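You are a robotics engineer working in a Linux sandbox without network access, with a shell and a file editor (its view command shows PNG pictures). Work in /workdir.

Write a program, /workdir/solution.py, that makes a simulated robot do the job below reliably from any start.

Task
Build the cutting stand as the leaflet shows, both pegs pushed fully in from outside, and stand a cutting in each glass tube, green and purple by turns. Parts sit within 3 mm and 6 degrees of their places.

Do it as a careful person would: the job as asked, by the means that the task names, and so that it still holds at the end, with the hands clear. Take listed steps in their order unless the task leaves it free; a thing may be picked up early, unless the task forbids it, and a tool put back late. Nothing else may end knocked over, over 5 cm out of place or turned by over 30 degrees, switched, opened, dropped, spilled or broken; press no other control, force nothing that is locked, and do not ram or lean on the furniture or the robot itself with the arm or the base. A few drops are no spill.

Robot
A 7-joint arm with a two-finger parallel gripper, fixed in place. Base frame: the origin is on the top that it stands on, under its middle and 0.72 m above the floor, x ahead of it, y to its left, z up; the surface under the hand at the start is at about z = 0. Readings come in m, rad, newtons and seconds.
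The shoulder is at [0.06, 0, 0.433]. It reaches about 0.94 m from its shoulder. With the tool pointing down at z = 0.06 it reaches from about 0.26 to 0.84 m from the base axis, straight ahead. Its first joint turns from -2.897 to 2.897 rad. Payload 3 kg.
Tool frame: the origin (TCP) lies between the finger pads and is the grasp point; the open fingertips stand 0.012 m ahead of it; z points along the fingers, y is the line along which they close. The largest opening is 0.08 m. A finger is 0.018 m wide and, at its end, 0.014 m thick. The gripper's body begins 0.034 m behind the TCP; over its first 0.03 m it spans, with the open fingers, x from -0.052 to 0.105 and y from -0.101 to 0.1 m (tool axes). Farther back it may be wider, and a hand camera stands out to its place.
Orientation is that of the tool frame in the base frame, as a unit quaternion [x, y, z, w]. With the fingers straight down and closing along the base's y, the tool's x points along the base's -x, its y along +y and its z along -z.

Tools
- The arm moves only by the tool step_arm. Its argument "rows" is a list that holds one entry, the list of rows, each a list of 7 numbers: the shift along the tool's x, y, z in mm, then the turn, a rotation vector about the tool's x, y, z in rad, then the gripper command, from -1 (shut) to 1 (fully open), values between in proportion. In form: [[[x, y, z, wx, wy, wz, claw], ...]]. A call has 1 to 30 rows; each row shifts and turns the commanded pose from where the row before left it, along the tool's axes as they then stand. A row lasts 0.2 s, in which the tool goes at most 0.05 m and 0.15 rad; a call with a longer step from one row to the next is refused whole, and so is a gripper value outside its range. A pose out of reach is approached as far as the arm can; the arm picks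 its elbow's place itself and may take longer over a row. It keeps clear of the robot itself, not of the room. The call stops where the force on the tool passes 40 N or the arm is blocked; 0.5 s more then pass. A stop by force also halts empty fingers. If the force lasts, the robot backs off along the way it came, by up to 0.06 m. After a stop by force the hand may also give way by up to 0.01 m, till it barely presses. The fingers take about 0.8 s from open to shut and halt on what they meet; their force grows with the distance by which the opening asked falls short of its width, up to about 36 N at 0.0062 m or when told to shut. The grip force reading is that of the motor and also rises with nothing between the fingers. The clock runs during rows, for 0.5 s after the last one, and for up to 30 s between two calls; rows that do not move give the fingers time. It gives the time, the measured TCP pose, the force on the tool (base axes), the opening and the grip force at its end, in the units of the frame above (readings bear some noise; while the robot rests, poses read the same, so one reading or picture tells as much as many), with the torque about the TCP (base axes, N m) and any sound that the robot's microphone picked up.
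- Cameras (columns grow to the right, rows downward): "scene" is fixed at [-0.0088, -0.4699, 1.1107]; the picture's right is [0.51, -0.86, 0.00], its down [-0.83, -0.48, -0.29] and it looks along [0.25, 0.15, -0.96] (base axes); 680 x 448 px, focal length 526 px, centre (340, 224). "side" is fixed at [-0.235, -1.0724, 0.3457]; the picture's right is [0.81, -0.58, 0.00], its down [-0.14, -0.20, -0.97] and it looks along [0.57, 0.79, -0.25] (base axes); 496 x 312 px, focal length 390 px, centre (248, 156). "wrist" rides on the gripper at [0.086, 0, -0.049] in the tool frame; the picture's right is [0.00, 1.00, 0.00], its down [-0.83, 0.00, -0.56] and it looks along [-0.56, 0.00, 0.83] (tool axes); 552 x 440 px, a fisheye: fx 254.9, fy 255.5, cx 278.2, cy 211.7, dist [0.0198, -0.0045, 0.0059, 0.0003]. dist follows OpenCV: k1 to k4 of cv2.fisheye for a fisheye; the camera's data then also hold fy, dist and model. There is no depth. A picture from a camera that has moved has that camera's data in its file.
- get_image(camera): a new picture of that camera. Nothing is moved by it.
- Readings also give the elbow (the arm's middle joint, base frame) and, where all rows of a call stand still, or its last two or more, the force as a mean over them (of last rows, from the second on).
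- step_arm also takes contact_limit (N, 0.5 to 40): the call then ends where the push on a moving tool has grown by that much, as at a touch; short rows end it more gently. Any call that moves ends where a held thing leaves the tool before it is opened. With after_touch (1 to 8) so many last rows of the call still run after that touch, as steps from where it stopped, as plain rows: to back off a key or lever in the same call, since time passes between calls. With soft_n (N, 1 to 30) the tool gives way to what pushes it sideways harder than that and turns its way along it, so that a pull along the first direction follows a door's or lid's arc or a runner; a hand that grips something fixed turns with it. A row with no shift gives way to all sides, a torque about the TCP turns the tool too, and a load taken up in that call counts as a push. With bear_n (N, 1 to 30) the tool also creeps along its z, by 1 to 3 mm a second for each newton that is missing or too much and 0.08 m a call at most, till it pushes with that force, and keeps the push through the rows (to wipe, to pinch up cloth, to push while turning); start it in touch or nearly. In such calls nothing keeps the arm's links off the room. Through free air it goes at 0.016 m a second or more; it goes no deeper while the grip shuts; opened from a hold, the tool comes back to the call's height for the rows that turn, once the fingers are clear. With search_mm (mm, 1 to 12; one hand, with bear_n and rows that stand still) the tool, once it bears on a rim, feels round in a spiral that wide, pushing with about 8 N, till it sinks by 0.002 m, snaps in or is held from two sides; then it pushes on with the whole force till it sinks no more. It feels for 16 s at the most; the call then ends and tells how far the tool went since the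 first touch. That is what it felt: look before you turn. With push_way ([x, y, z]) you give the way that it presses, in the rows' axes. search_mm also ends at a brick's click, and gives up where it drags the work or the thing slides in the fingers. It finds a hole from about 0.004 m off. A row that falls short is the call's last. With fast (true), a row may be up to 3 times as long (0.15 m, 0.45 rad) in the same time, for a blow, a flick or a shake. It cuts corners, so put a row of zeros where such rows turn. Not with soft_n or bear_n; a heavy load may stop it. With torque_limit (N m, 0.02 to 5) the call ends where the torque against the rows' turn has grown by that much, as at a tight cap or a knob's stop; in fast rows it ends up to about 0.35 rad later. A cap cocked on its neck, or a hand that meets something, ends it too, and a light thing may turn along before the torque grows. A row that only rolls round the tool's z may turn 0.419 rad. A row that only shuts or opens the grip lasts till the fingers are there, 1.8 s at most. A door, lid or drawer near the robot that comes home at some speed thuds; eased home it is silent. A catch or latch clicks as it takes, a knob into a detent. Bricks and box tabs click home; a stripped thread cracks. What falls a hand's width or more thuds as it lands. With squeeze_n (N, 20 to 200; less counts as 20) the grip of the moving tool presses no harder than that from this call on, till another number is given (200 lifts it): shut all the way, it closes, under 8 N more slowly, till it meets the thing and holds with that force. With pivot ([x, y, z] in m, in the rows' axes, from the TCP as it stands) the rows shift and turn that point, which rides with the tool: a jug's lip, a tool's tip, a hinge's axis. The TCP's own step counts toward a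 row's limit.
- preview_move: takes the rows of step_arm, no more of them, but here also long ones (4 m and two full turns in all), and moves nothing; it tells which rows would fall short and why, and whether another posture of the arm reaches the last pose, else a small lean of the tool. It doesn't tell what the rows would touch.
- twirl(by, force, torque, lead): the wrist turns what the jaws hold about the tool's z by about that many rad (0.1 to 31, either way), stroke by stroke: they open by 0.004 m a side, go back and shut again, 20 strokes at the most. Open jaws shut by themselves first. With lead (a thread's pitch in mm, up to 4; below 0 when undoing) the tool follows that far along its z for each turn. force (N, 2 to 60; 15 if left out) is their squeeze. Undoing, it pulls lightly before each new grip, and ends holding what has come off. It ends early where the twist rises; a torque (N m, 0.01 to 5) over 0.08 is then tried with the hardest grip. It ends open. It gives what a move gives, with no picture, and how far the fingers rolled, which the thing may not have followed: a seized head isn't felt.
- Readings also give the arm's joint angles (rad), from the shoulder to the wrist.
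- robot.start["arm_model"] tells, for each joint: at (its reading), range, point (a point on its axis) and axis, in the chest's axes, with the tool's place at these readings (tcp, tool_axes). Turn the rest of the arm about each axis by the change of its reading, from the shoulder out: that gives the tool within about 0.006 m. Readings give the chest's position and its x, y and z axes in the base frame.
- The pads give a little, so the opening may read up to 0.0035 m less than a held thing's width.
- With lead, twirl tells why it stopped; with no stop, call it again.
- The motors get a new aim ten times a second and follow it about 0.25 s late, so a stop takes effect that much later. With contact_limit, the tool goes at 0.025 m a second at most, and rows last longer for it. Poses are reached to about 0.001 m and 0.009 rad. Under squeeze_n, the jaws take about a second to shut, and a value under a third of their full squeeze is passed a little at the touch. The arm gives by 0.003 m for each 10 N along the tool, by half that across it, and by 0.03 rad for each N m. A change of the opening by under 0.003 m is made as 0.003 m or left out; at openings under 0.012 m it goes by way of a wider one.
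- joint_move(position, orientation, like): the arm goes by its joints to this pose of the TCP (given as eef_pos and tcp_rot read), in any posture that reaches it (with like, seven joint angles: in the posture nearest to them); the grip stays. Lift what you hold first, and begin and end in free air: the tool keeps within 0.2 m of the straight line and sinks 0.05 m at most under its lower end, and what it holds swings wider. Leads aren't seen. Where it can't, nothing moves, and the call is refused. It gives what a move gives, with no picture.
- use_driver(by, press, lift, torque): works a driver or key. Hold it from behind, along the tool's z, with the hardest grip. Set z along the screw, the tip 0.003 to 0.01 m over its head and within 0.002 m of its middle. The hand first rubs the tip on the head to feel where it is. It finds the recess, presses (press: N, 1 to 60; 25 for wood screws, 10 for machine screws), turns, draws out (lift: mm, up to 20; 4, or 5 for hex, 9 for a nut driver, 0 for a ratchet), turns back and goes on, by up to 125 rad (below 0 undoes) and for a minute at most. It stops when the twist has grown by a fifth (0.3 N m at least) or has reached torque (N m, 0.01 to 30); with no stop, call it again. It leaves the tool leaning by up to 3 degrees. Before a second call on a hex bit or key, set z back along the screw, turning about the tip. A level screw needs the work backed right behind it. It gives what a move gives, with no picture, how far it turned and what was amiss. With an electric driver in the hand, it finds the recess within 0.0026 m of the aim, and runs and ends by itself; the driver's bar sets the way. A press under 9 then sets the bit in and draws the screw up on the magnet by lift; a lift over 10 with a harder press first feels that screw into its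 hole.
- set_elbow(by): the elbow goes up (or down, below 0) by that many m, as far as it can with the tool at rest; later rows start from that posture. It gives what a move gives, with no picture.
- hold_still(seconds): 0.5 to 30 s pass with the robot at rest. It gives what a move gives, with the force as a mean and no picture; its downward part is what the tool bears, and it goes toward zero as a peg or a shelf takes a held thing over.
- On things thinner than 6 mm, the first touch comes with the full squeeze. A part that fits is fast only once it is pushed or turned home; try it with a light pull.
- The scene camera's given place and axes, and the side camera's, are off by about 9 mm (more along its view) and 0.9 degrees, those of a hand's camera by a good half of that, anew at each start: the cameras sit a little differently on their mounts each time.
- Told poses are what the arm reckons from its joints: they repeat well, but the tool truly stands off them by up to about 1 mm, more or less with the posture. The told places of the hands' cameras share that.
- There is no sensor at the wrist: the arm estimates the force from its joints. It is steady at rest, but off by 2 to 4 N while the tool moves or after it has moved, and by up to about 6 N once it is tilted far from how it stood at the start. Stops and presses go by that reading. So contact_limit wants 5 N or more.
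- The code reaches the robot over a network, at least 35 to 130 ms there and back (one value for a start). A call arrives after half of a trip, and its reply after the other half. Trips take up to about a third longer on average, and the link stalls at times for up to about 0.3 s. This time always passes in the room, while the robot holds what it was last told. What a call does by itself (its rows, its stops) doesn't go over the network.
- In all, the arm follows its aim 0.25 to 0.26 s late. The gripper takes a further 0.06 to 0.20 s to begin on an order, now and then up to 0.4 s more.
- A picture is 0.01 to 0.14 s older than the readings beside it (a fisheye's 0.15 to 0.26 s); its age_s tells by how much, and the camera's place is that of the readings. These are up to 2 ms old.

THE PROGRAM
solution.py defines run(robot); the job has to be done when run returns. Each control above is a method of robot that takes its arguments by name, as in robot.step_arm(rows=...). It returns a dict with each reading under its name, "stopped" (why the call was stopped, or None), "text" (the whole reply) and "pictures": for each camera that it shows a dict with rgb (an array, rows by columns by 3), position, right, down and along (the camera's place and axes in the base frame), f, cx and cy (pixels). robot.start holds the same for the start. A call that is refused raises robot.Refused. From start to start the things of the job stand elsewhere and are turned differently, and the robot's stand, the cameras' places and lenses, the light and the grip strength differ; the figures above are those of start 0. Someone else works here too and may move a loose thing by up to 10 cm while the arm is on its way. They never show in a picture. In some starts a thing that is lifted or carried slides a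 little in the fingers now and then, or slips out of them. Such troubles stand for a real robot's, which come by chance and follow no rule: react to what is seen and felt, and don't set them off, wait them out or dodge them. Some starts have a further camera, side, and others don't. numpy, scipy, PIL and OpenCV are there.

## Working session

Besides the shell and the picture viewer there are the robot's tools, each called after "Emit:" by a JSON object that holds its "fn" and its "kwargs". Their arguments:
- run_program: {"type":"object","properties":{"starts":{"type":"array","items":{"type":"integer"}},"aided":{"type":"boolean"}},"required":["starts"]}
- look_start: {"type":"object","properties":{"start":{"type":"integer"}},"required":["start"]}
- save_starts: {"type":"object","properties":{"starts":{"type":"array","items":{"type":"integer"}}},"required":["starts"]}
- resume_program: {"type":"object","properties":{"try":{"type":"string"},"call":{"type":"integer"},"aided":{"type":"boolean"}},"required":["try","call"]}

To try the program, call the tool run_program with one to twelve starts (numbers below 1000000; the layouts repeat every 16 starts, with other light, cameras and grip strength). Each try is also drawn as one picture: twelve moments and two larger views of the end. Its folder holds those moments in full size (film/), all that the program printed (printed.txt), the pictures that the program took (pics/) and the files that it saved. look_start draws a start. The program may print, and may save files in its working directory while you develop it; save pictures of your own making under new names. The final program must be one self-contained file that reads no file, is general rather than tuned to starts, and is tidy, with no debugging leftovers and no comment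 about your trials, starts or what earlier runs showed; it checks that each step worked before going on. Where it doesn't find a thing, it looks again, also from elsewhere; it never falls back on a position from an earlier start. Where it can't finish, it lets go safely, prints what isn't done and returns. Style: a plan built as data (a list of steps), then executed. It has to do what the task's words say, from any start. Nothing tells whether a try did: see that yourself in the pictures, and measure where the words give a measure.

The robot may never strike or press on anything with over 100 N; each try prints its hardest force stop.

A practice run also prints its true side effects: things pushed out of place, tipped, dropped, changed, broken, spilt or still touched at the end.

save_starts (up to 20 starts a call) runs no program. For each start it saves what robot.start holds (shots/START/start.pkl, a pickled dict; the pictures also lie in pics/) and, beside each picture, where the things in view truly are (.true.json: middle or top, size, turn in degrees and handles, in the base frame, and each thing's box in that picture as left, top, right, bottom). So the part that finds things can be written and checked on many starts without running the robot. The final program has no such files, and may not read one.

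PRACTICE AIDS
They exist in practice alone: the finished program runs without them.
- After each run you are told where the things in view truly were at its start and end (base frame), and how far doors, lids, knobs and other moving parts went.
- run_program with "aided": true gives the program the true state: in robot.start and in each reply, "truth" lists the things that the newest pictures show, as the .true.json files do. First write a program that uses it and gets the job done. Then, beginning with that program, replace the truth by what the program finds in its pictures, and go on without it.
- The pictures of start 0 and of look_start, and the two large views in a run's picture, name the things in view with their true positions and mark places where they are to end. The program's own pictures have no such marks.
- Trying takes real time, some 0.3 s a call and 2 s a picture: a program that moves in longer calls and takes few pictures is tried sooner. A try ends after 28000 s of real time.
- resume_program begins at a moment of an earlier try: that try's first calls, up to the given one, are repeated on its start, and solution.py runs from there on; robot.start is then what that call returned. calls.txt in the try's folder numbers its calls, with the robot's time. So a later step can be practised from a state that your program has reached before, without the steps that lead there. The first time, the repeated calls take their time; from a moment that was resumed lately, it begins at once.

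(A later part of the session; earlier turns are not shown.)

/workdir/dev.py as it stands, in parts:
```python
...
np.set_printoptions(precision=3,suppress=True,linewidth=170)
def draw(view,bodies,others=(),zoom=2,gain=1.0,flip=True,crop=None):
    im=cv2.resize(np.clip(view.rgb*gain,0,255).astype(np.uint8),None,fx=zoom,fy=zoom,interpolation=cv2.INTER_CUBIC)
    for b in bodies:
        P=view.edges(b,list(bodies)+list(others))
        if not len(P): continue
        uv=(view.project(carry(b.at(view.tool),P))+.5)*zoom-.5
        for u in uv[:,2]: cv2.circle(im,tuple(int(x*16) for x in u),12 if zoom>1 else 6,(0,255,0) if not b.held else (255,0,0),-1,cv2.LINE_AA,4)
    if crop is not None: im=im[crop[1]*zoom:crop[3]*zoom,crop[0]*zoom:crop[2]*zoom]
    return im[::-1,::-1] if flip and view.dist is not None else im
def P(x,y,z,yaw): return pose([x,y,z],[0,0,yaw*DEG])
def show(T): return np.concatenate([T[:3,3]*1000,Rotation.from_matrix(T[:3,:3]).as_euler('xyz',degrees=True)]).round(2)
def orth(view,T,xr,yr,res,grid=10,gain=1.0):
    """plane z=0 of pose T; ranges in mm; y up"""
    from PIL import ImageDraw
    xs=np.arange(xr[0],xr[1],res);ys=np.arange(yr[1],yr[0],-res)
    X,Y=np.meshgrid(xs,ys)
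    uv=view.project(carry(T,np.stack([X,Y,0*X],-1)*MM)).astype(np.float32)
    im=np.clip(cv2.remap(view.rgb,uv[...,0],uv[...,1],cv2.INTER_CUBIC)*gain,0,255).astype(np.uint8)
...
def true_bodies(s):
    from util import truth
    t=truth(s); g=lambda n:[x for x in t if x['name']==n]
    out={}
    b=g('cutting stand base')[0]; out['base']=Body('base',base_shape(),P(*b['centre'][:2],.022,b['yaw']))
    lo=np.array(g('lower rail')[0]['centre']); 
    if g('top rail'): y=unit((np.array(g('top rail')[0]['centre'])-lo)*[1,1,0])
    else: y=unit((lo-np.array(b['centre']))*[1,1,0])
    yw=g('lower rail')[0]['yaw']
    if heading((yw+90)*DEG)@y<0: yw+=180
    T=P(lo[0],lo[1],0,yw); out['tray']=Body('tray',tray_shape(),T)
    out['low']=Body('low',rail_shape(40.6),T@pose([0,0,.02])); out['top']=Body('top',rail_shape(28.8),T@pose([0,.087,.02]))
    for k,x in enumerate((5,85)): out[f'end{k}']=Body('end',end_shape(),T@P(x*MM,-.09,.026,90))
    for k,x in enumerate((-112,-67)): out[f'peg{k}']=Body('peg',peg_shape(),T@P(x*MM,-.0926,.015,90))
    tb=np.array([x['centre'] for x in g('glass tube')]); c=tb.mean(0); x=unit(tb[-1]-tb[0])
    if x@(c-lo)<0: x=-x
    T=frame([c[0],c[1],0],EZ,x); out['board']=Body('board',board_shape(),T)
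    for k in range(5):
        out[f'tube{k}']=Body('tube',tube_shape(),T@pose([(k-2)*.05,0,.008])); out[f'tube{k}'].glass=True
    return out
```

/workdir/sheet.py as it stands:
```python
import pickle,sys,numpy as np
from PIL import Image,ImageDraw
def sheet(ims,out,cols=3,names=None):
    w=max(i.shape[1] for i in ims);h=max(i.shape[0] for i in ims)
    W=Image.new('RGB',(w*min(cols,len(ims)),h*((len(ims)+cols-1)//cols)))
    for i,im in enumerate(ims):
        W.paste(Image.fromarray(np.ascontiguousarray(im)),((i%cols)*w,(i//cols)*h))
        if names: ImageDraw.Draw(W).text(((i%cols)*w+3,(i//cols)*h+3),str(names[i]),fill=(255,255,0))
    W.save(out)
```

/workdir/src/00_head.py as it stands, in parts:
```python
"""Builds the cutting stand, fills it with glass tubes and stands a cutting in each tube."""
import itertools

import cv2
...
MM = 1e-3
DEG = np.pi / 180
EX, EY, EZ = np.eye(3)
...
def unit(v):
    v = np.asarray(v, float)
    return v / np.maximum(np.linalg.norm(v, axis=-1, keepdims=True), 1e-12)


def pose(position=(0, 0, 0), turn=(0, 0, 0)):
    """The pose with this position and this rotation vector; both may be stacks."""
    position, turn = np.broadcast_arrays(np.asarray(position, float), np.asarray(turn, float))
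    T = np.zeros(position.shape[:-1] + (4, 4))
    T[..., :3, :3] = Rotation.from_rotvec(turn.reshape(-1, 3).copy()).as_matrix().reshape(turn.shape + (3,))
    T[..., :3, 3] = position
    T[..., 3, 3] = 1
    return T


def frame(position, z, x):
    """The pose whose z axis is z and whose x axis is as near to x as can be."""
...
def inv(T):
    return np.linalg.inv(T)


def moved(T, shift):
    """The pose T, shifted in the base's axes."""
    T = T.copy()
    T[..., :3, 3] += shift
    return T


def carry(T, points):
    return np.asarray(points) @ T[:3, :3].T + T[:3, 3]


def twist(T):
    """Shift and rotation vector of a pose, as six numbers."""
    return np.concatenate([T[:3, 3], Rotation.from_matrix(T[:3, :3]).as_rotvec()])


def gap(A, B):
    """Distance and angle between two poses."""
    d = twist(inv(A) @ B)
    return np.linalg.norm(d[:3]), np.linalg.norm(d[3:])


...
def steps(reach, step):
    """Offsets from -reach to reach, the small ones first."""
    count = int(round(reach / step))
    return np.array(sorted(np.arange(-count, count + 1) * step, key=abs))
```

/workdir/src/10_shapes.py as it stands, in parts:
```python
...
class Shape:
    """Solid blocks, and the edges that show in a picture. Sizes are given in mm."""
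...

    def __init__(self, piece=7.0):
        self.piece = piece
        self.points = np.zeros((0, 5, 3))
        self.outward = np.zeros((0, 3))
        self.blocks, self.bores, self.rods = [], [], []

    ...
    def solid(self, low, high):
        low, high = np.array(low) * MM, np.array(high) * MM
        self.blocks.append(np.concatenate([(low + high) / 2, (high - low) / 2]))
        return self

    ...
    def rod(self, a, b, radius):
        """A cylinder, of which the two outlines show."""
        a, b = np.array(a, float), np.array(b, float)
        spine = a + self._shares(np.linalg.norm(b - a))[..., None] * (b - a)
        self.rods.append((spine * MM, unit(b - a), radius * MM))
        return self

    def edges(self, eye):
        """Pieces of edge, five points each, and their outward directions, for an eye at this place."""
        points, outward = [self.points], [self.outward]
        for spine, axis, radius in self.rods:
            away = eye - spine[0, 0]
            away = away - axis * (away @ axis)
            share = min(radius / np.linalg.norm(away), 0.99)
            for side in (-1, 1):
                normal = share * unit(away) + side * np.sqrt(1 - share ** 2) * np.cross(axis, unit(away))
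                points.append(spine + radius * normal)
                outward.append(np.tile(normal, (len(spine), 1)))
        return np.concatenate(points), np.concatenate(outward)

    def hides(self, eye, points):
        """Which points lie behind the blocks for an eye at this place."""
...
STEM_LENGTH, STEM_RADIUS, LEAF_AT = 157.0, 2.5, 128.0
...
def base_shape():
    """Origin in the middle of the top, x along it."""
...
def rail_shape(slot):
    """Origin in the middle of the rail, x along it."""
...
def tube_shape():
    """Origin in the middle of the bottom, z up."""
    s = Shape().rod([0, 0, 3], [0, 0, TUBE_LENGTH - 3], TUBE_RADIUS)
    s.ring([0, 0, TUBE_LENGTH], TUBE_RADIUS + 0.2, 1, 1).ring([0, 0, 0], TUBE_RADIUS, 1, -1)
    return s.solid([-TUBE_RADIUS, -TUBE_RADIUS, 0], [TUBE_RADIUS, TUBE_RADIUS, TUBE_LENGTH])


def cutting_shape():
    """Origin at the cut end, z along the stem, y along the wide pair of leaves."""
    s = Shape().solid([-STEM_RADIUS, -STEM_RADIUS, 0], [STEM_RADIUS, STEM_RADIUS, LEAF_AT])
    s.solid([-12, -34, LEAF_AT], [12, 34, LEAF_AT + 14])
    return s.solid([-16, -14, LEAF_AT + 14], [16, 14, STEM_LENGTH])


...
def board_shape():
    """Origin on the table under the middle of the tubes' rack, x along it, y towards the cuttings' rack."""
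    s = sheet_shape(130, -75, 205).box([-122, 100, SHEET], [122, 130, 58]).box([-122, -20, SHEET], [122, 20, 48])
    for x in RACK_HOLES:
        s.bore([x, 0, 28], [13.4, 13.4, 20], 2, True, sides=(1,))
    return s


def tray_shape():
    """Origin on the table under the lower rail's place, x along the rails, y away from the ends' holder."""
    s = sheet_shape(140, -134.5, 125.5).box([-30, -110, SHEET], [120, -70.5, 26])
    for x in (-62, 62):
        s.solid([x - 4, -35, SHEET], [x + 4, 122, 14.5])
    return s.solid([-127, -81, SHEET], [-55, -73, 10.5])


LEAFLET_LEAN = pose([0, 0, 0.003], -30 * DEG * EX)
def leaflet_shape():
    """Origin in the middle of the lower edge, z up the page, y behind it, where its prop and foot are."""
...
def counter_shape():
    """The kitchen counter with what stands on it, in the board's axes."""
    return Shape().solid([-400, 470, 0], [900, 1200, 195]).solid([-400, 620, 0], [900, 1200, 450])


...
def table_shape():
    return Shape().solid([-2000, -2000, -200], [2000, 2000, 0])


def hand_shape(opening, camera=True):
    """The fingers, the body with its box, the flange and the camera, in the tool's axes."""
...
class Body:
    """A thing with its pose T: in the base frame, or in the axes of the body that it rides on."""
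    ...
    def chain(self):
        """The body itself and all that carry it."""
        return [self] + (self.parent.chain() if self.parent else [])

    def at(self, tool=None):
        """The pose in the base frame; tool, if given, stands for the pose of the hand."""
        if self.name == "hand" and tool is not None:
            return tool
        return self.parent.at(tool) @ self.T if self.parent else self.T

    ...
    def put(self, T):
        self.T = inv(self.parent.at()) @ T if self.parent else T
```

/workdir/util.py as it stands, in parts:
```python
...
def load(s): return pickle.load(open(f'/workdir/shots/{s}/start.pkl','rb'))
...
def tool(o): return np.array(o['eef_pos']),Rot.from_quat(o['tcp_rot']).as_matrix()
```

View /workdir/v/a.png

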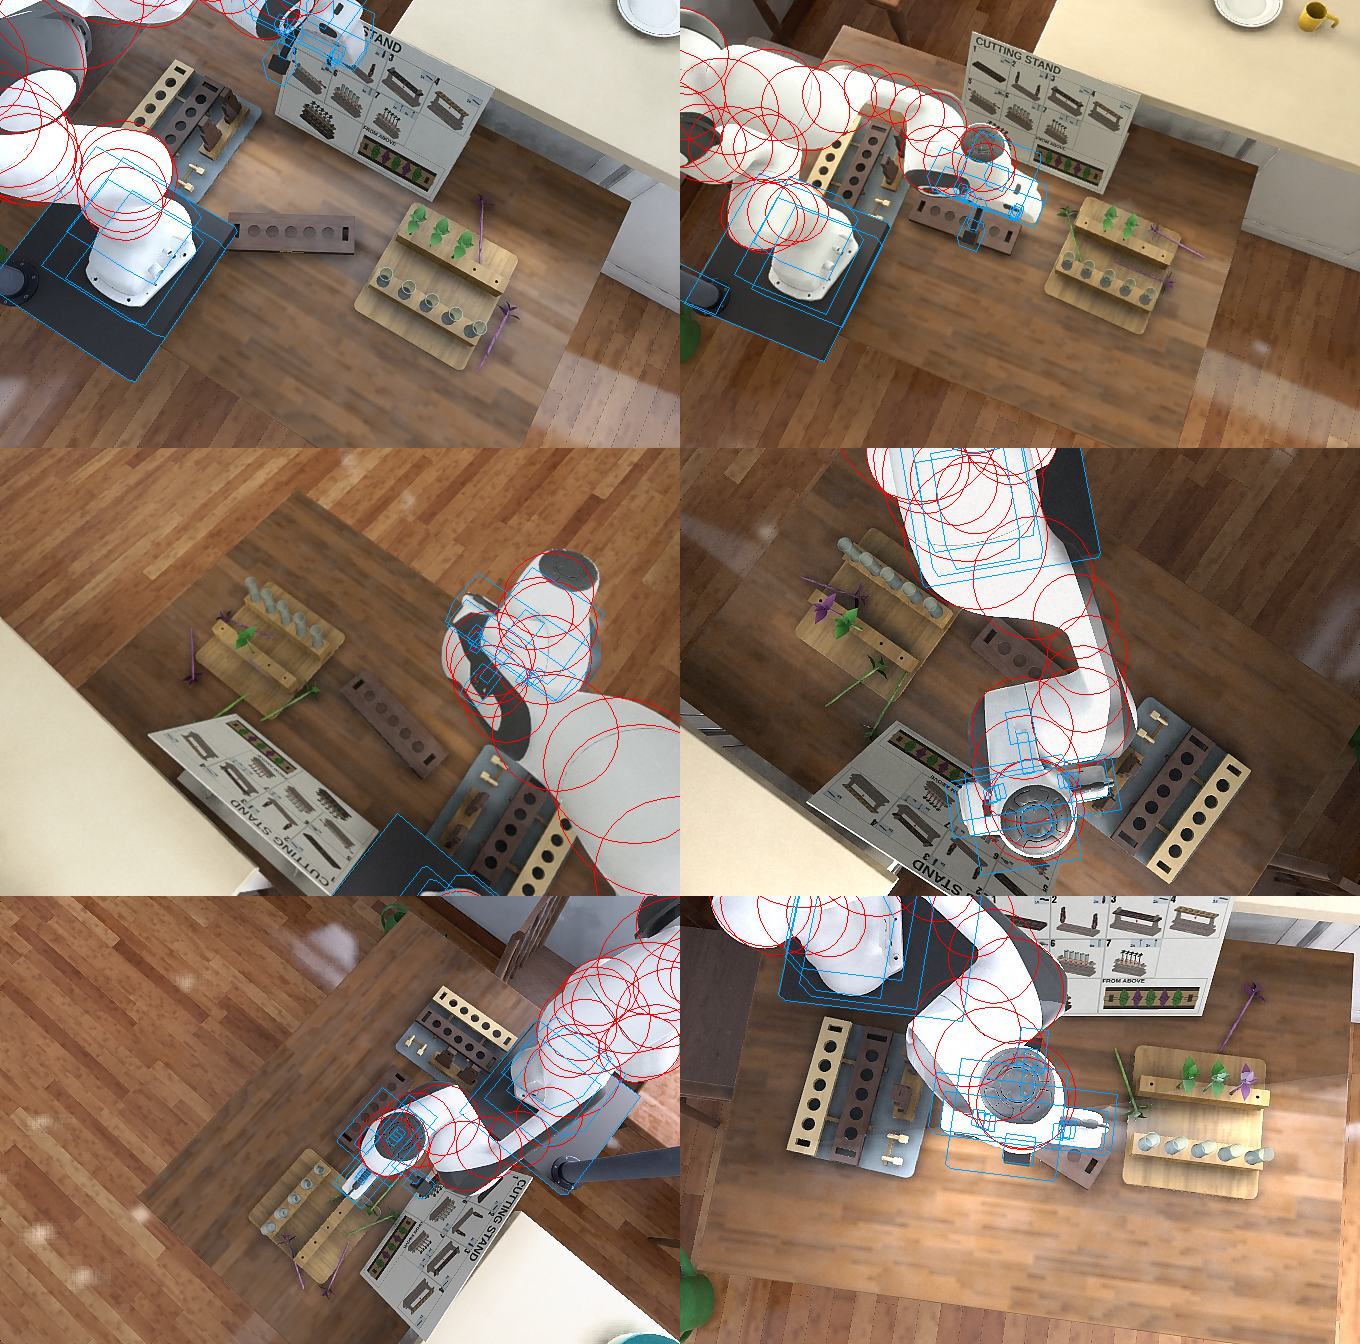

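```bash
cd /workdir && df -h . | tail -1 && cat > src/20_vision.py <<'E'


# ---------------------------------------------------------------- pictures

CAMERA = pose([0.086, 0, -0.0489]) @ pose(turn=-34.22 * DEG * EY) @ pose(turn=90 * DEG * EZ)


class Mount:
    """How a camera truly sits, as against what is told of it."""

    def __init__(self):
        self.T = np.eye(4)


class View:
    """One picture, with its camera's pose and lens, and the pose and opening of the hand when it was taken."""

    def __init__(self, picture, mount, tool, opening):
        self.rgb = np.asarray(picture["rgb"])[..., :3].astype(np.float32)
        self.told = frame(picture["position"], picture["along"], np.asarray(picture["right"], float))
        self.mount, self.tool = mount, tool
        self.focal = np.array([picture["f"], picture.get("fy", picture["f"])], float)
        self.centre = np.array([picture["cx"], picture["cy"]], float)
        self.dist = picture["dist"] if picture.get("model") == "fisheye" else None
        self.size = np.array(self.rgb.shape[1::-1])
        on_hand = gap(self.told, tool @ CAMERA)[0] < 0.02
        self.hand = Body("hand", hand_shape(opening, camera=not on_hand))
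        if on_hand:
            self.tool = tool.copy()
            self.tool[:3, :3] = self.told[:3, :3] @ CAMERA[:3, :3].T
            self.told = self.tool @ CAMERA

    def imagined(self, tool):
        """The hand camera's view from another pose of the tool, without a picture."""
        view = copy.copy(self)
        view.tool, view.told = tool, tool @ CAMERA
        return view

    @property
    def T(self):
        return self.told @ self.mount.T

    @property
    def eye(self):
        return self.T[:3, 3]

    def _bend(self, angle):
        return np.polyval(list(self.dist[::-1]) + [1], np.minimum(angle, 1.3) ** 2)

    def project(self, points):
        T = self.T
        c = (points - T[:3, 3]) @ T[:3, :3]
        if self.dist is None:
            return self.centre + self.focal * c[..., :2] / np.maximum(c[..., 2:], 1e-6)
        off = np.maximum(np.hypot(c[..., :1], c[..., 1:2]), 1e-9)
        angle = np.arctan2(off, c[..., 2:])
        return self.centre + self.focal * c[..., :2] * (angle * self._bend(angle) / off)

    def rays(self, pixels):
        """Directions in the base frame."""
        p = (np.asarray(pixels, float) - self.centre) / self.focal
        if self.dist is None:
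            return unit(np.concatenate([p, np.ones_like(p[..., :1])], -1)) @ self.T[:3, :3].T
        off = np.maximum(np.linalg.norm(p, axis=-1, keepdims=True), 1e-9)
        angle = off
        for _ in range(6):
            angle = off / self._bend(angle)
        return np.concatenate([p * np.sin(angle) / off, np.cos(angle)], -1) @ self.T[:3, :3].T

    def on_level(self, pixels, height):
        rays = self.rays(pixels)
        return self.eye + rays * ((height - self.eye[2]) / np.minimum(rays[..., 2:], -1e-3))

    def inside(self, pixels, border=4):
        ok = ((pixels > border) & (pixels < self.size - 1 - border)).all(-1)
        if self.dist is not None:
            ok &= np.linalg.norm(pixels - self.centre, axis=-1) < self.size[0] / 2 - 6 - border
        return ok

    def shows(self, points, bodies):
        """Which points are in the picture and not behind the hand or one of these bodies."""
        seen = self.inside(self.project(points))
        for body in [self.hand] + [b for b in bodies if b.shape.opaque]:
            if seen.any():
                back = inv(body.at(self.tool))
                seen[seen] = ~body.shape.hides(carry(back, self.eye), carry(back, points[seen]))
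        return seen

    def edges(self, body, bodies):
        """The pieces of a body's edges that should show among these bodies, in the base frame."""
        T = body.at(self.tool)
        points, outward = body.shape.edges(carry(inv(T), self.eye))
        probes = carry(T, points[:, ::2] + 0.4 * MM * outward[:, None])
        points = carry(T, points)[self.shows(probes.reshape(-1, 3), bodies).reshape(-1, 3).all(1)]
        pixels = self.project(points[:, [0, -1]])
        return points[np.linalg.norm(pixels[:, 1] - pixels[:, 0], axis=-1) > 1.2]


def sample(image, pixels):
    flat = pixels.reshape(-1, 2).astype(np.float32)
    padded = np.resize(flat, (len(flat) // 1024 + 1, 1024, 2))
    values = cv2.remap(image, padded, None, cv2.INTER_LINEAR, borderMode=cv2.BORDER_REPLICATE)
    values = values.reshape(padded.shape[0] * 1024, -1)
    return values[:len(flat)].reshape(pixels.shape[:-1] + values.shape[1:])


def edge_map(rgb, blur):
    """Edges as doubled-angle vectors of a length up to one, whichever side is the brighter."""
    smooth = cv2.GaussianBlur(rgb, (0, 0), 0.7)
    gx, gy = (cv2.Sobel(smooth, cv2.CV_32F, dx, 1 - dx, scale=1 / 8) for dx in (1, 0))
    xx, yy, xy = (gx * gx).sum(-1), (gy * gy).sum(-1), (gx * gy).sum(-1)
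    faint = 1.5 + 0.035 * cv2.GaussianBlur(smooth.mean(-1), (0, 0), 3)
    power = np.maximum(xx + yy, 0.8 * cv2.dilate(xx + yy, np.ones((3, 3), np.uint8)))
    return cv2.GaussianBlur(np.dstack([xx - yy, 2 * xy]) / (power + faint ** 2)[..., None], (0, 0), blur)


def doubled(tangent):
    """The doubled-angle vector of the normal to this direction."""
    t = unit(tangent)
    return np.stack([t[..., 1] ** 2 - t[..., 0] ** 2, -2 * t[..., 0] * t[..., 1]], -1)


def thinned(items, most):
    return items[np.linspace(0, len(items) - 1, min(most, len(items))).astype(int)]


def sweep(body, changes, views, bodies, blur=1.2):
    """How well a body matches the edges in the views after each of these small changes of its pose."""
    total, count = np.zeros(len(changes)), 0
    for view in views:
        pieces, T = thinned(view.edges(body, bodies), 140), body.at(view.tool)
        ends = view.project(pieces[:, [0, -1]])
        moves = T @ changes @ inv(T)
        pixels = view.project(np.einsum("hij,nj->hni", moves[:, :3, :3], pieces[:, 2]) + moves[:, None, :3, 3])
        match = (sample(edge_map(view.rgb, blur), pixels) * doubled(ends[:, 1] - ends[:, 0])).sum(-1)
        total += (match * view.inside(pixels)).sum(1)
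        count += len(pieces)
    return total / max(count, 1)


def scan(members, rests, centre, reach, yaws, views, cell, count=4):
    """The likeliest poses of a group of bodies, the first of which carries the rest, anywhere near a centre.

    rests are the ways in which it may lie, each tried at these yaws and at every cell within reach.
    """
    root, kept = members[0], members[0].T
    middle = np.array([centre[0], centre[1], 0.0])
    size, pad = int(reach / cell), int(0.27 / cell) if len(members) > 1 else int(1.3 * root.shape.radius() / cell) + 2
    across = np.arange(-size - pad, size + pad + 1) * cell
    ground = middle + np.stack(np.broadcast_arrays(across[None, :], across[:, None], 0.0), -1)

    @functools.lru_cache(None)
    def field(view, level):
        pixels = view.project(ground + level * 2 * cell * EZ)
        return cv2.split(edge_map(sample(view.rgb, pixels), 0.7) * view.inside(pixels, 6)[..., None])

    @functools.lru_cache(None)
    def outline(view, rest, sector):
        root.put(pose(middle, sector * 30 * DEG * EZ) @ rests[rest])
        pieces = np.concatenate([view.edges(member, members) for member in members])
        return carry(inv(root.at()), thinned(pieces, 130)[:, ::2])

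    found = []
    for rest, yaw in itertools.product(range(len(rests)), yaws):
        T, total, used = pose(middle, yaw * EZ) @ rests[rest], np.zeros((2 * size + 1,) * 2, np.float32), 0
        for view in views:
            pieces = carry(T, outline(view, rest, round(yaw / (30 * DEG))))
            levels = np.round(pieces[:, 1, 2] / (2 * cell))
            sight = pieces - view.eye
            flat = view.eye + sight * ((levels[:, None] * 2 * cell - view.eye[2]) / sight[..., 2])[..., None]
            corners = np.round((flat[:, 1, :2] - middle[:2]) / cell).astype(int).clip(-pad, pad) + pad
            for level, (x, y), normal in zip(levels, corners, doubled(flat[:, 2, :2] - flat[:, 0, :2])):
                for plane, share in zip(field(view, int(level)), normal):
                    cv2.scaleAdd(plane[y:y + 2 * size + 1, x:x + 2 * size + 1], share, total, total)
            used += len(pieces)
        for _ in range(count):
            _, best, _, (x, y) = cv2.minMaxLoc(total)
            found.append((best / (used + 10), moved(T, [(x - size) * cell, (y - size) * cell, 0])))
            cv2.circle(total, (x, y), int(0.015 / cell), -1.0, -1)
    root.T, best = kept, []
    for score, T in sorted(found, key=lambda entry: -entry[0]):
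        if len(best) < count and all(gap(T, other)[0] > 0.012 or gap(T, other)[1] > 0.5 for _, other in best):
            best.append((score, T))
    return best


def find_edges(view, points, reach):
    """Looks across each piece of edge; gives its normal, and the offsets and strengths of the best steps."""
    pixels = view.project(points)
    normal = unit(np.gradient(pixels, axis=1))[..., ::-1] * [-1, 1]
    offsets = np.arange(-reach - 1.5, reach + 1.6, 0.5)
    profile = sample(view.rgb, pixels[:, :, None] + offsets[:, None] * normal[:, :, None]).mean(1)
    profile = (profile[:, :-2] + 2 * profile[:, 1:-1] + profile[:, 2:]) / 4
    slope = np.linalg.norm(profile[:, 2:] - profile[:, :-2], axis=-1)
    slope /= 1.5 + 0.035 * profile.mean((1, 2))[:, None]
    left, middle, right = slope[:, :-2], slope[:, 1:-1], slope[:, 2:]
    peak = np.where((middle > left) & (middle >= right), middle, 0)
    where = offsets[3:-3] + 0.25 * (left - right) / np.minimum(left - 2 * middle + right, -1e-6)
    best = np.argsort(-peak, 1)[:, :3]
    peak, where = np.take_along_axis(peak, best, 1), np.take_along_axis(where, best, 1)
    strength = peak ** 2 / (1 + peak ** 2) * np.sqrt(peak / np.maximum(peak[:, :1], 1e-6))
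    return normal[:, 2], np.where(peak > 0, where, 0), strength


def crowded(view, points):
    """Pieces that lie so close beside another that the two blur into one."""
    pixels = view.project(points[:, ::2])
    along, length = unit(pixels[:, 2] - pixels[:, 0]), np.linalg.norm(pixels[:, 2] - pixels[:, 0], axis=-1)
    apart = pixels[None, :, 1] - pixels[:, None, 1]
    across = np.abs(apart[..., 0] * along[:, None, 1] - apart[..., 1] * along[:, None, 0])
    beside = np.abs((apart * along[:, None]).sum(-1)) < 0.7 * length[:, None]
    return (beside & (np.abs(along @ along.T) > 0.9) & (across > 0.6) & (across < 2.8)).any(1)


def spread(shift, turn):
    """Six numbers from shifts in mm and turns in degrees, each one number or three."""
    return np.concatenate([np.broadcast_to(shift, 3) * MM, np.broadcast_to(turn, 3) * DEG])


Match = collections.namedtuple("Match", "share count")


def fit(views, free, bodies, reach=(6, 3, 2)):
    """Moves bodies, with those that ride on them, till their edges lie on the edges in the views.

    free lists (body or mount, expected T, spread), the spread as six numbers in its own axes. Gives for each body
    that was moved the share of its pieces of edge that were found, and how many of them should show.
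    """
    things = [thing for thing, _, _ in free]
    shown = [body for body in bodies if any(link in things for link in body.chain())]
    stiffness = np.concatenate([wide ** -2.0 for _, _, wide in free])
    found = {body: Match(0.0, 0) for body in shown}
    for width in reach:
        rows = []
        for view, (owner, body) in itertools.product(views, enumerate(shown)):
            points = view.edges(body, bodies)
            if not len(points):
                continue
            normal, where, strength = find_edges(view, points, width)
            middle = points[:, 2]
            pull = ((view.project(middle[:, None] + 1e-5 * np.eye(3)) - view.project(middle)[:, None])
                    * normal[:, None]).sum(-1) / 1e-5
            J = np.zeros((len(points), len(things), 6))
            for index, thing in enumerate(things):
                if thing is view.mount or thing in body.chain():
                    T, sign = (view.T, -1) if thing is view.mount else (thing.at(view.tool), 1)
                    own = sign * pull @ T[:3, :3]
                    J[:, index] = np.hstack([own, np.cross(carry(inv(T), middle), own)])
            trust = np.where(crowded(view, points), 0.15, 1.0)
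            rows.append((J.reshape(len(points), -1), where, strength, trust, np.full(len(points), owner)))
        if not rows:
            break
        J, offsets, strengths, trust, owners = (np.concatenate(column) for column in zip(*rows))
        astray = np.concatenate([twist(inv(expected) @ thing.T) for thing, expected, _ in free])
        change = np.zeros(len(stiffness))
        for scale in np.geomspace(max(width / 2, 0.6), max(width / 6, 0.5), 6):
            vote = strengths / (1 + ((offsets - (J @ change)[:, None]) / scale) ** 2) ** 2
            weight = trust * vote.max(1) / max(scale, 0.7) ** 2
            aim = np.take_along_axis(offsets, vote.argmax(1)[:, None], 1)[:, 0]
            change = np.linalg.solve((J.T * weight) @ J + np.diag(stiffness), J.T @ (weight * aim) - stiffness * astray)
        for thing, (shift, turn) in zip(things, change.reshape(-1, 2, 3)):
            thing.T = thing.T @ pose(shift, turn)
        hit = (strengths * (np.abs(offsets - (J @ change)[:, None]) < 1.0)).max(1)
        for owner, body in enumerate(shown):
            mine = trust * (owners == owner)
            found[body] = Match(float(mine @ hit / max(mine.sum(), 1)), int(mine.sum()))
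    return found
E
python - <<'E'
s=open('src/00_head.py').read()
s=s.replace('import itertools\n','import collections\nimport copy\nimport functools\nimport itertools\n')
open('src/00_head.py','w').write(s)
s=open('src/10_shapes.py').read()
s=s.replace('''    def __init__(self, piece=7.0):
        self.piece = piece
''','''    def __init__(self, piece=7.0, opaque=True):
        self.piece, self.opaque = piece, opaque
''')
s=s.replace('''    def edges(self, eye):''','''    def radius(self):
        return max(np.linalg.norm(np.abs(block[:3]) + block[3:]) for block in self.blocks)

    def edges(self, eye):''')
s=s.replace('s = Shape().rod([0, 0, 3]','s = Shape(opaque=False).rod([0, 0, 3]')
s=s.replace('''    s = Shape().solid([-STEM_RADIUS''','''    s = Shape(opaque=False).solid([-STEM_RADIUS''')
s=s.replace('''    return Shape().solid([-400, 470, 0]''','''    return Shape(opaque=False).solid([-400, 470, 0]''')
s=s.replace('''    return Shape().solid([-2000''','''    return Shape(opaque=False).solid([-2000''')
open('src/10_shapes.py','w').write(s)
s=open('dev.py').read()
i=s.index('def draw'); j=s.index('def P(')
s=s[:i]+'''def draw(view,bodies,others=(),zoom=2,gain=1.0,flip=True,crop=None):
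    im=cv2.resize(np.clip(view.rgb*gain,0,255).astype(np.uint8),None,fx=zoom,fy=zoom,interpolation=cv2.INTER_CUBIC)
    for b in bodies:
        P=view.edges(b,list(bodies)+list(others))
        held=b.chain()[-1].name=='hand'
        if getattr(b,'colour',None) is not None:
            P=np.array([[0,0,z] for z in range(0,158,6)]+[[0,y,132] for y in (-34,-22,-10,10,22,34)])*MM
            P=np.repeat(carry(b.at(view.tool),P)[:,None],5,1)
        if not len(P): continue
        uv=(view.project(P)+.5)*zoom-.5
        for u in uv[:,2]:
            if np.abs(u).max()<1e4: cv2.circle(im,tuple(int(x*16) for x in u),12 if zoom>1 else 6,(255,0,0) if held or getattr(b,'colour',None) else (0,255,0),-1,cv2.LINE_AA,4)
    if crop is not None: im=im[crop[1]*zoom:crop[3]*zoom,crop[0]*zoom:crop[2]*zoom]
    return im[::-1,::-1] if flip and view.dist is not None else im
def toolof(o):
    T=pose(o['eef_pos']); T[:3,:3]=Rotation.from_quat(o['tcp_rot']).as_matrix(); return T
'''+s[j:]
s=s.replace("; out[f'tube{k}'].glass=True","")
open('dev.py','w').write(s)
E
cat > t8.py <<'E'
from dev import *
from util import load
ims=[]
for s in range(16):
    st=load(s); v=View(st['pictures']['scene'],Mount(),toolof(st),.08)
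    B=true_bodies(s); c=v.on_level(v.centre,0)
    tray=Body('tray',tray_shape()); low=Body('low',rail_shape(40.6),pose([0,0,.02]),tray); top=Body('top',rail_shape(28.8),pose([0,.087,.02]),tray)
    out=[]
    for mem,rest,yaws,key in (([Body('board',board_shape())],np.eye(4),360,'board'),([tray,low,top],np.eye(4),360,'tray'),([Body('base',base_shape())],pose([0,0,.022]),180,'base'),([Body('leaflet',leaflet_shape())],LEAFLET_LEAN,360,None)):
        t=time.time()
        r=scan(mem,[rest],c,.6,np.arange(0,yaws,3)*DEG,[v],.004,count=3); t=time.time()-t
        res=[]
        for sc,T in r:
            mem[0].T=T; f=fit([v],[(mem[0],T,spread([8,8,8],[1,1,4]))],mem,reach=(4,3,2))
            res.append((round(sc,2),round(np.mean([x.share for x in f.values()]),2),int(gap(mem[0].T,B[key].T)[0]*1000) if key else tuple(show(inv(B['board'].T)@mem[0].T)[[0,1,5]].astype(int).tolist())))
        print(s,key,f'{t:.1f}s',[tuple(float(x) if not isinstance(x,tuple) else x for x in a) for a in res])
E
python t8.py
```

```text
/dev/vda        252G  1.5G   80G   2% /
0 board 1.1s [(0.42, 0.93, 9.0), (0.3, 0.56, 63.0), (0.29, 0.54, 8.0)]
0 tray 0.9s [(0.36, 0.68, 4.0), (0.31, 0.58, 37.0), (0.29, 0.51, 85.0)]
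0 base 0.3s [(0.39, 0.91, 6.0), (0.3, 0.68, 40.0), (0.29, 0.68, 40.0)]
0 None 3.1s [(0.37, 0.92, (-299, 216, -1)), (0.37, 0.48, (-201, 238, -174)), (0.36, 0.57, (-188, 231, -179))]
1 board 1.1s [(0.39, 0.91, 10.0), (0.27, 0.6, 9.0), (0.25, 0.51, 666.0)]
1 tray 0.9s [(0.47, 0.9, 9.0), (0.38, 0.68, 97.0), (0.32, 0.69, 40.0)]
1 base 0.3s [(0.45, 0.95, 9.0), (0.36, 0.67, 377.0), (0.31, 0.75, 31.0)]
1 None 3.0s [(0.38, 0.33, (-445, 175, 177)), (0.37, 0.38, (-430, 178, 176)), (0.36, 0.39, (-304, 165, 177))]
2 board 0.8s [(0.48, 0.95, 15.0), (0.34, 0.58, 68.0), (0.32, 0.57, 71.0)]
2 tray 0.8s [(0.37, 0.52, 79.0), (0.32, 0.48, 78.0), (0.32, 0.58, 21.0)]
2 base 0.3s [(0.42, 0.91, 17.0), (0.36, 0.67, 314.0), (0.33, 0.56, 110.0)]
2 None 3.0s [(0.4, 0.87, (-602, 401, -175)), (0.4, 0.86, (-618, 400, -175)), (0.4, 0.9, (7, 449, -175))]
3 board 1.0s [(0.43, 0.95, 3.0), (0.34, 0.59, 188.0), (0.33, 0.57, 2.0)]
3 tray 0.8s [(0.53, 0.93, 10.0), (0.45, 0.72, 89.0), (0.4, 0.67, 43.0)]
3 base 0.3s [(0.42, 0.93, 7.0), (0.39, 0.68, 320.0), (0.34, 0.7, 407.0)]
3 None 2.9s [(0.38, 0.69, (-776, 51, -89)), (0.37, 0.72, (-776, 67, -89)), (0.37, 0.59, (-591, 240, 179))]
4 board 1.0s [(0.43, 0.93, 25.0), (0.28, 0.59, 24.0), (0.27, 0.51, 58.0)]
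4 tray 0.8s [(0.4, 0.9, 17.0), (0.34, 0.77, 84.0), (0.26, 0.7, 16.0)]
4 base 0.3s [(0.49, 0.95, 20.0), (0.35, 0.73, 44.0), (0.33, 0.72, 45.0)]
4 None 2.9s [(0.44, 0.86, (-186, 239, 5)), (0.4, 0.41, (-183, 238, -174)), (0.38, 0.6, (-187, 254, -174))]
5 board 0.8s [(0.44, 0.94, 5.0), (0.32, 0.63, 0.0), (0.3, 0.47, 376.0)]
5 tray 0.9s [(0.53, 0.87, 10.0), (0.45, 0.71, 85.0), (0.35, 0.55, 30.0)]
5 base 0.3s [(0.47, 0.91, 7.0), (0.43, 0.91, 7.0), (0.39, 0.64, 313.0)]
5 None 2.8s [(0.44, 0.87, (-352, 244, 0)), (0.33, 0.54, (-454, 538, -179)), (0.33, 0.61, (-402, 539, -179))]
6 board 1.0s [(0.37, 0.86, 16.0), (0.28, 0.56, 475.0), (0.27, 0.67, 29.0)]
6 tray 0.9s [(0.37, 0.77, 13.0), (0.31, 0.56, 100.0), (0.29, 0.59, 45.0)]
6 base 0.3s [(0.43, 0.94, 14.0), (0.33, 0.67, 29.0), (0.33, 0.55, 350.0)]
6 None 2.8s [(0.4, 0.84, (-276, 235, 0)), (0.37, 0.95, (-135, -337, 0)), (0.37, 0.92, (-183, -336, -1))]
7 board 0.8s [(0.24, 0.66, 624.0), (0.23, 0.55, 198.0), (0.22, 0.47, 770.0)]
7 tray 0.9s [(0.48, 0.87, 32.0), (0.41, 0.74, 117.0), (0.31, 0.58, 58.0)]
7 base 0.3s [(0.41, 0.7, 377.0), (0.32, 0.7, 464.0), (0.29, 0.73, 389.0)]
7 None 2.7s [(0.3, 0.74, (-395, 227, 3)), (0.25, 0.5, (-152, 521, 179)), (0.24, 0.5, (-165, 519, 179))]
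8 board 0.7s [(0.46, 0.95, 20.0), (0.32, 0.56, 19.0), (0.29, 0.52, 257.0)]
8 tray 0.8s [(0.43, 0.84, 25.0), (0.38, 0.7, 103.0), (0.33, 0.64, 22.0)]
8 base 0.3s [(0.45, 0.94, 22.0), (0.32, 0.71, 422.0), (0.31, 0.75, 25.0)]
8 None 2.7s [(0.32, 0.86, (-309, 258, -1)), (0.32, 0.75, (-319, 261, -2)), (0.29, 0.6, (80, 515, 178))]
9 board 1.0s [(0.44, 0.94, 18.0), (0.27, 0.52, 41.0), (0.27, 0.4, 65.0)]
9 tray 0.9s [(0.52, 0.88, 23.0), (0.4, 0.7, 89.0), (0.35, 0.64, 61.0)]
9 base 0.3s [(0.46, 0.93, 21.0), (0.4, 0.7, 321.0), (0.35, 0.65, 404.0)]
9 None 2.8s [(0.38, 0.9, (-239, 272, 2)), (0.37, 0.52, (-260, 288, -171)), (0.35, 0.53, (-243, 285, -174))]
10 board 0.8s [(0.48, 0.95, 19.0), (0.31, 0.6, 15.0), (0.29, 0.78, 31.0)]
10 tray 0.9s [(0.49, 0.94, 24.0), (0.45, 0.76, 79.0), (0.33, 0.72, 38.0)]
10 base 0.3s [(0.42, 0.92, 20.0), (0.39, 0.67, 290.0), (0.34, 0.69, 357.0)]
10 None 2.8s [(0.45, 0.85, (-302, 244, -1)), (0.3, 0.79, (-314, 244, -1)), (0.3, 0.8, (-284, 243, -1))]
11 board 1.1s [(0.37, 0.95, 23.0), (0.29, 0.56, 21.0), (0.26, 0.46, 733.0)]
11 tray 1.0s [(0.47, 0.88, 18.0), (0.39, 0.69, 101.0), (0.35, 0.6, 34.0)]
11 base 0.3s [(0.4, 0.95, 21.0), (0.38, 0.72, 354.0), (0.34, 0.54, 357.0)]
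11 None 3.1s [(0.32, 0.97, (279, 218, 87)), (0.32, 0.96, (278, 202, 87)), (0.31, 0.97, (280, 242, 87))]
12 board 1.1s [(0.46, 0.93, 10.0), (0.35, 0.53, 37.0), (0.34, 0.48, 64.0)]
12 tray 0.9s [(0.45, 0.89, 17.0), (0.4, 0.68, 96.0), (0.35, 0.62, 55.0)]
12 base 0.3s [(0.46, 0.93, 12.0), (0.34, 0.7, 355.0), (0.33, 0.66, 441.0)]
12 None 3.0s [(0.38, 0.87, (-160, 238, 2)), (0.34, 0.76, (-733, 82, -93)), (0.33, 0.76, (-734, 67, -93))]
13 board 0.8s [(0.45, 0.92, 33.0), (0.33, 0.56, 135.0), (0.32, 0.39, 308.0)]
13 tray 0.9s [(0.5, 0.92, 37.0), (0.43, 0.79, 60.0), (0.4, 0.56, 74.0)]
13 base 0.3s [(0.41, 0.95, 34.0), (0.39, 0.77, 296.0), (0.37, 0.6, 292.0)]
13 None 3.1s [(0.34, 0.79, (-143, 258, 4)), (0.31, 0.61, (-750, 118, -87)), (0.31, 0.55, (-753, 142, -87))]
14 board 0.6s [(0.48, 0.96, 20.0), (0.41, 0.47, 188.0), (0.4, 0.44, 310.0)]
14 tray 0.7s [(0.36, 0.82, 26.0), (0.36, 0.46, 618.0), (0.35, 0.46, 654.0)]
14 base 0.1s [(0.37, 0.98, 15.0), (0.36, 0.98, 15.0), (0.36, 0.98, 16.0)]
14 None 3.1s [(0.25, 0.48, (-68, 86, 179)), (0.25, 0.45, (-69, 160, -171)), (0.25, 0.46, (-52, 85, 179))]
15 board 0.8s [(0.42, 0.95, 19.0), (0.29, 0.55, 20.0), (0.27, 0.43, 51.0)]
15 tray 0.8s [(0.46, 0.75, 16.0), (0.42, 0.61, 104.0), (0.32, 0.63, 44.0)]
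15 base 0.3s [(0.43, 0.95, 16.0), (0.41, 0.7, 368.0), (0.35, 0.7, 368.0)]
15 None 3.1s [(0.33, 0.95, (-341, 238, 0)), (0.28, 0.19, (77, 467, -179)), (0.28, 0.45, (58, 108, -179))]
```

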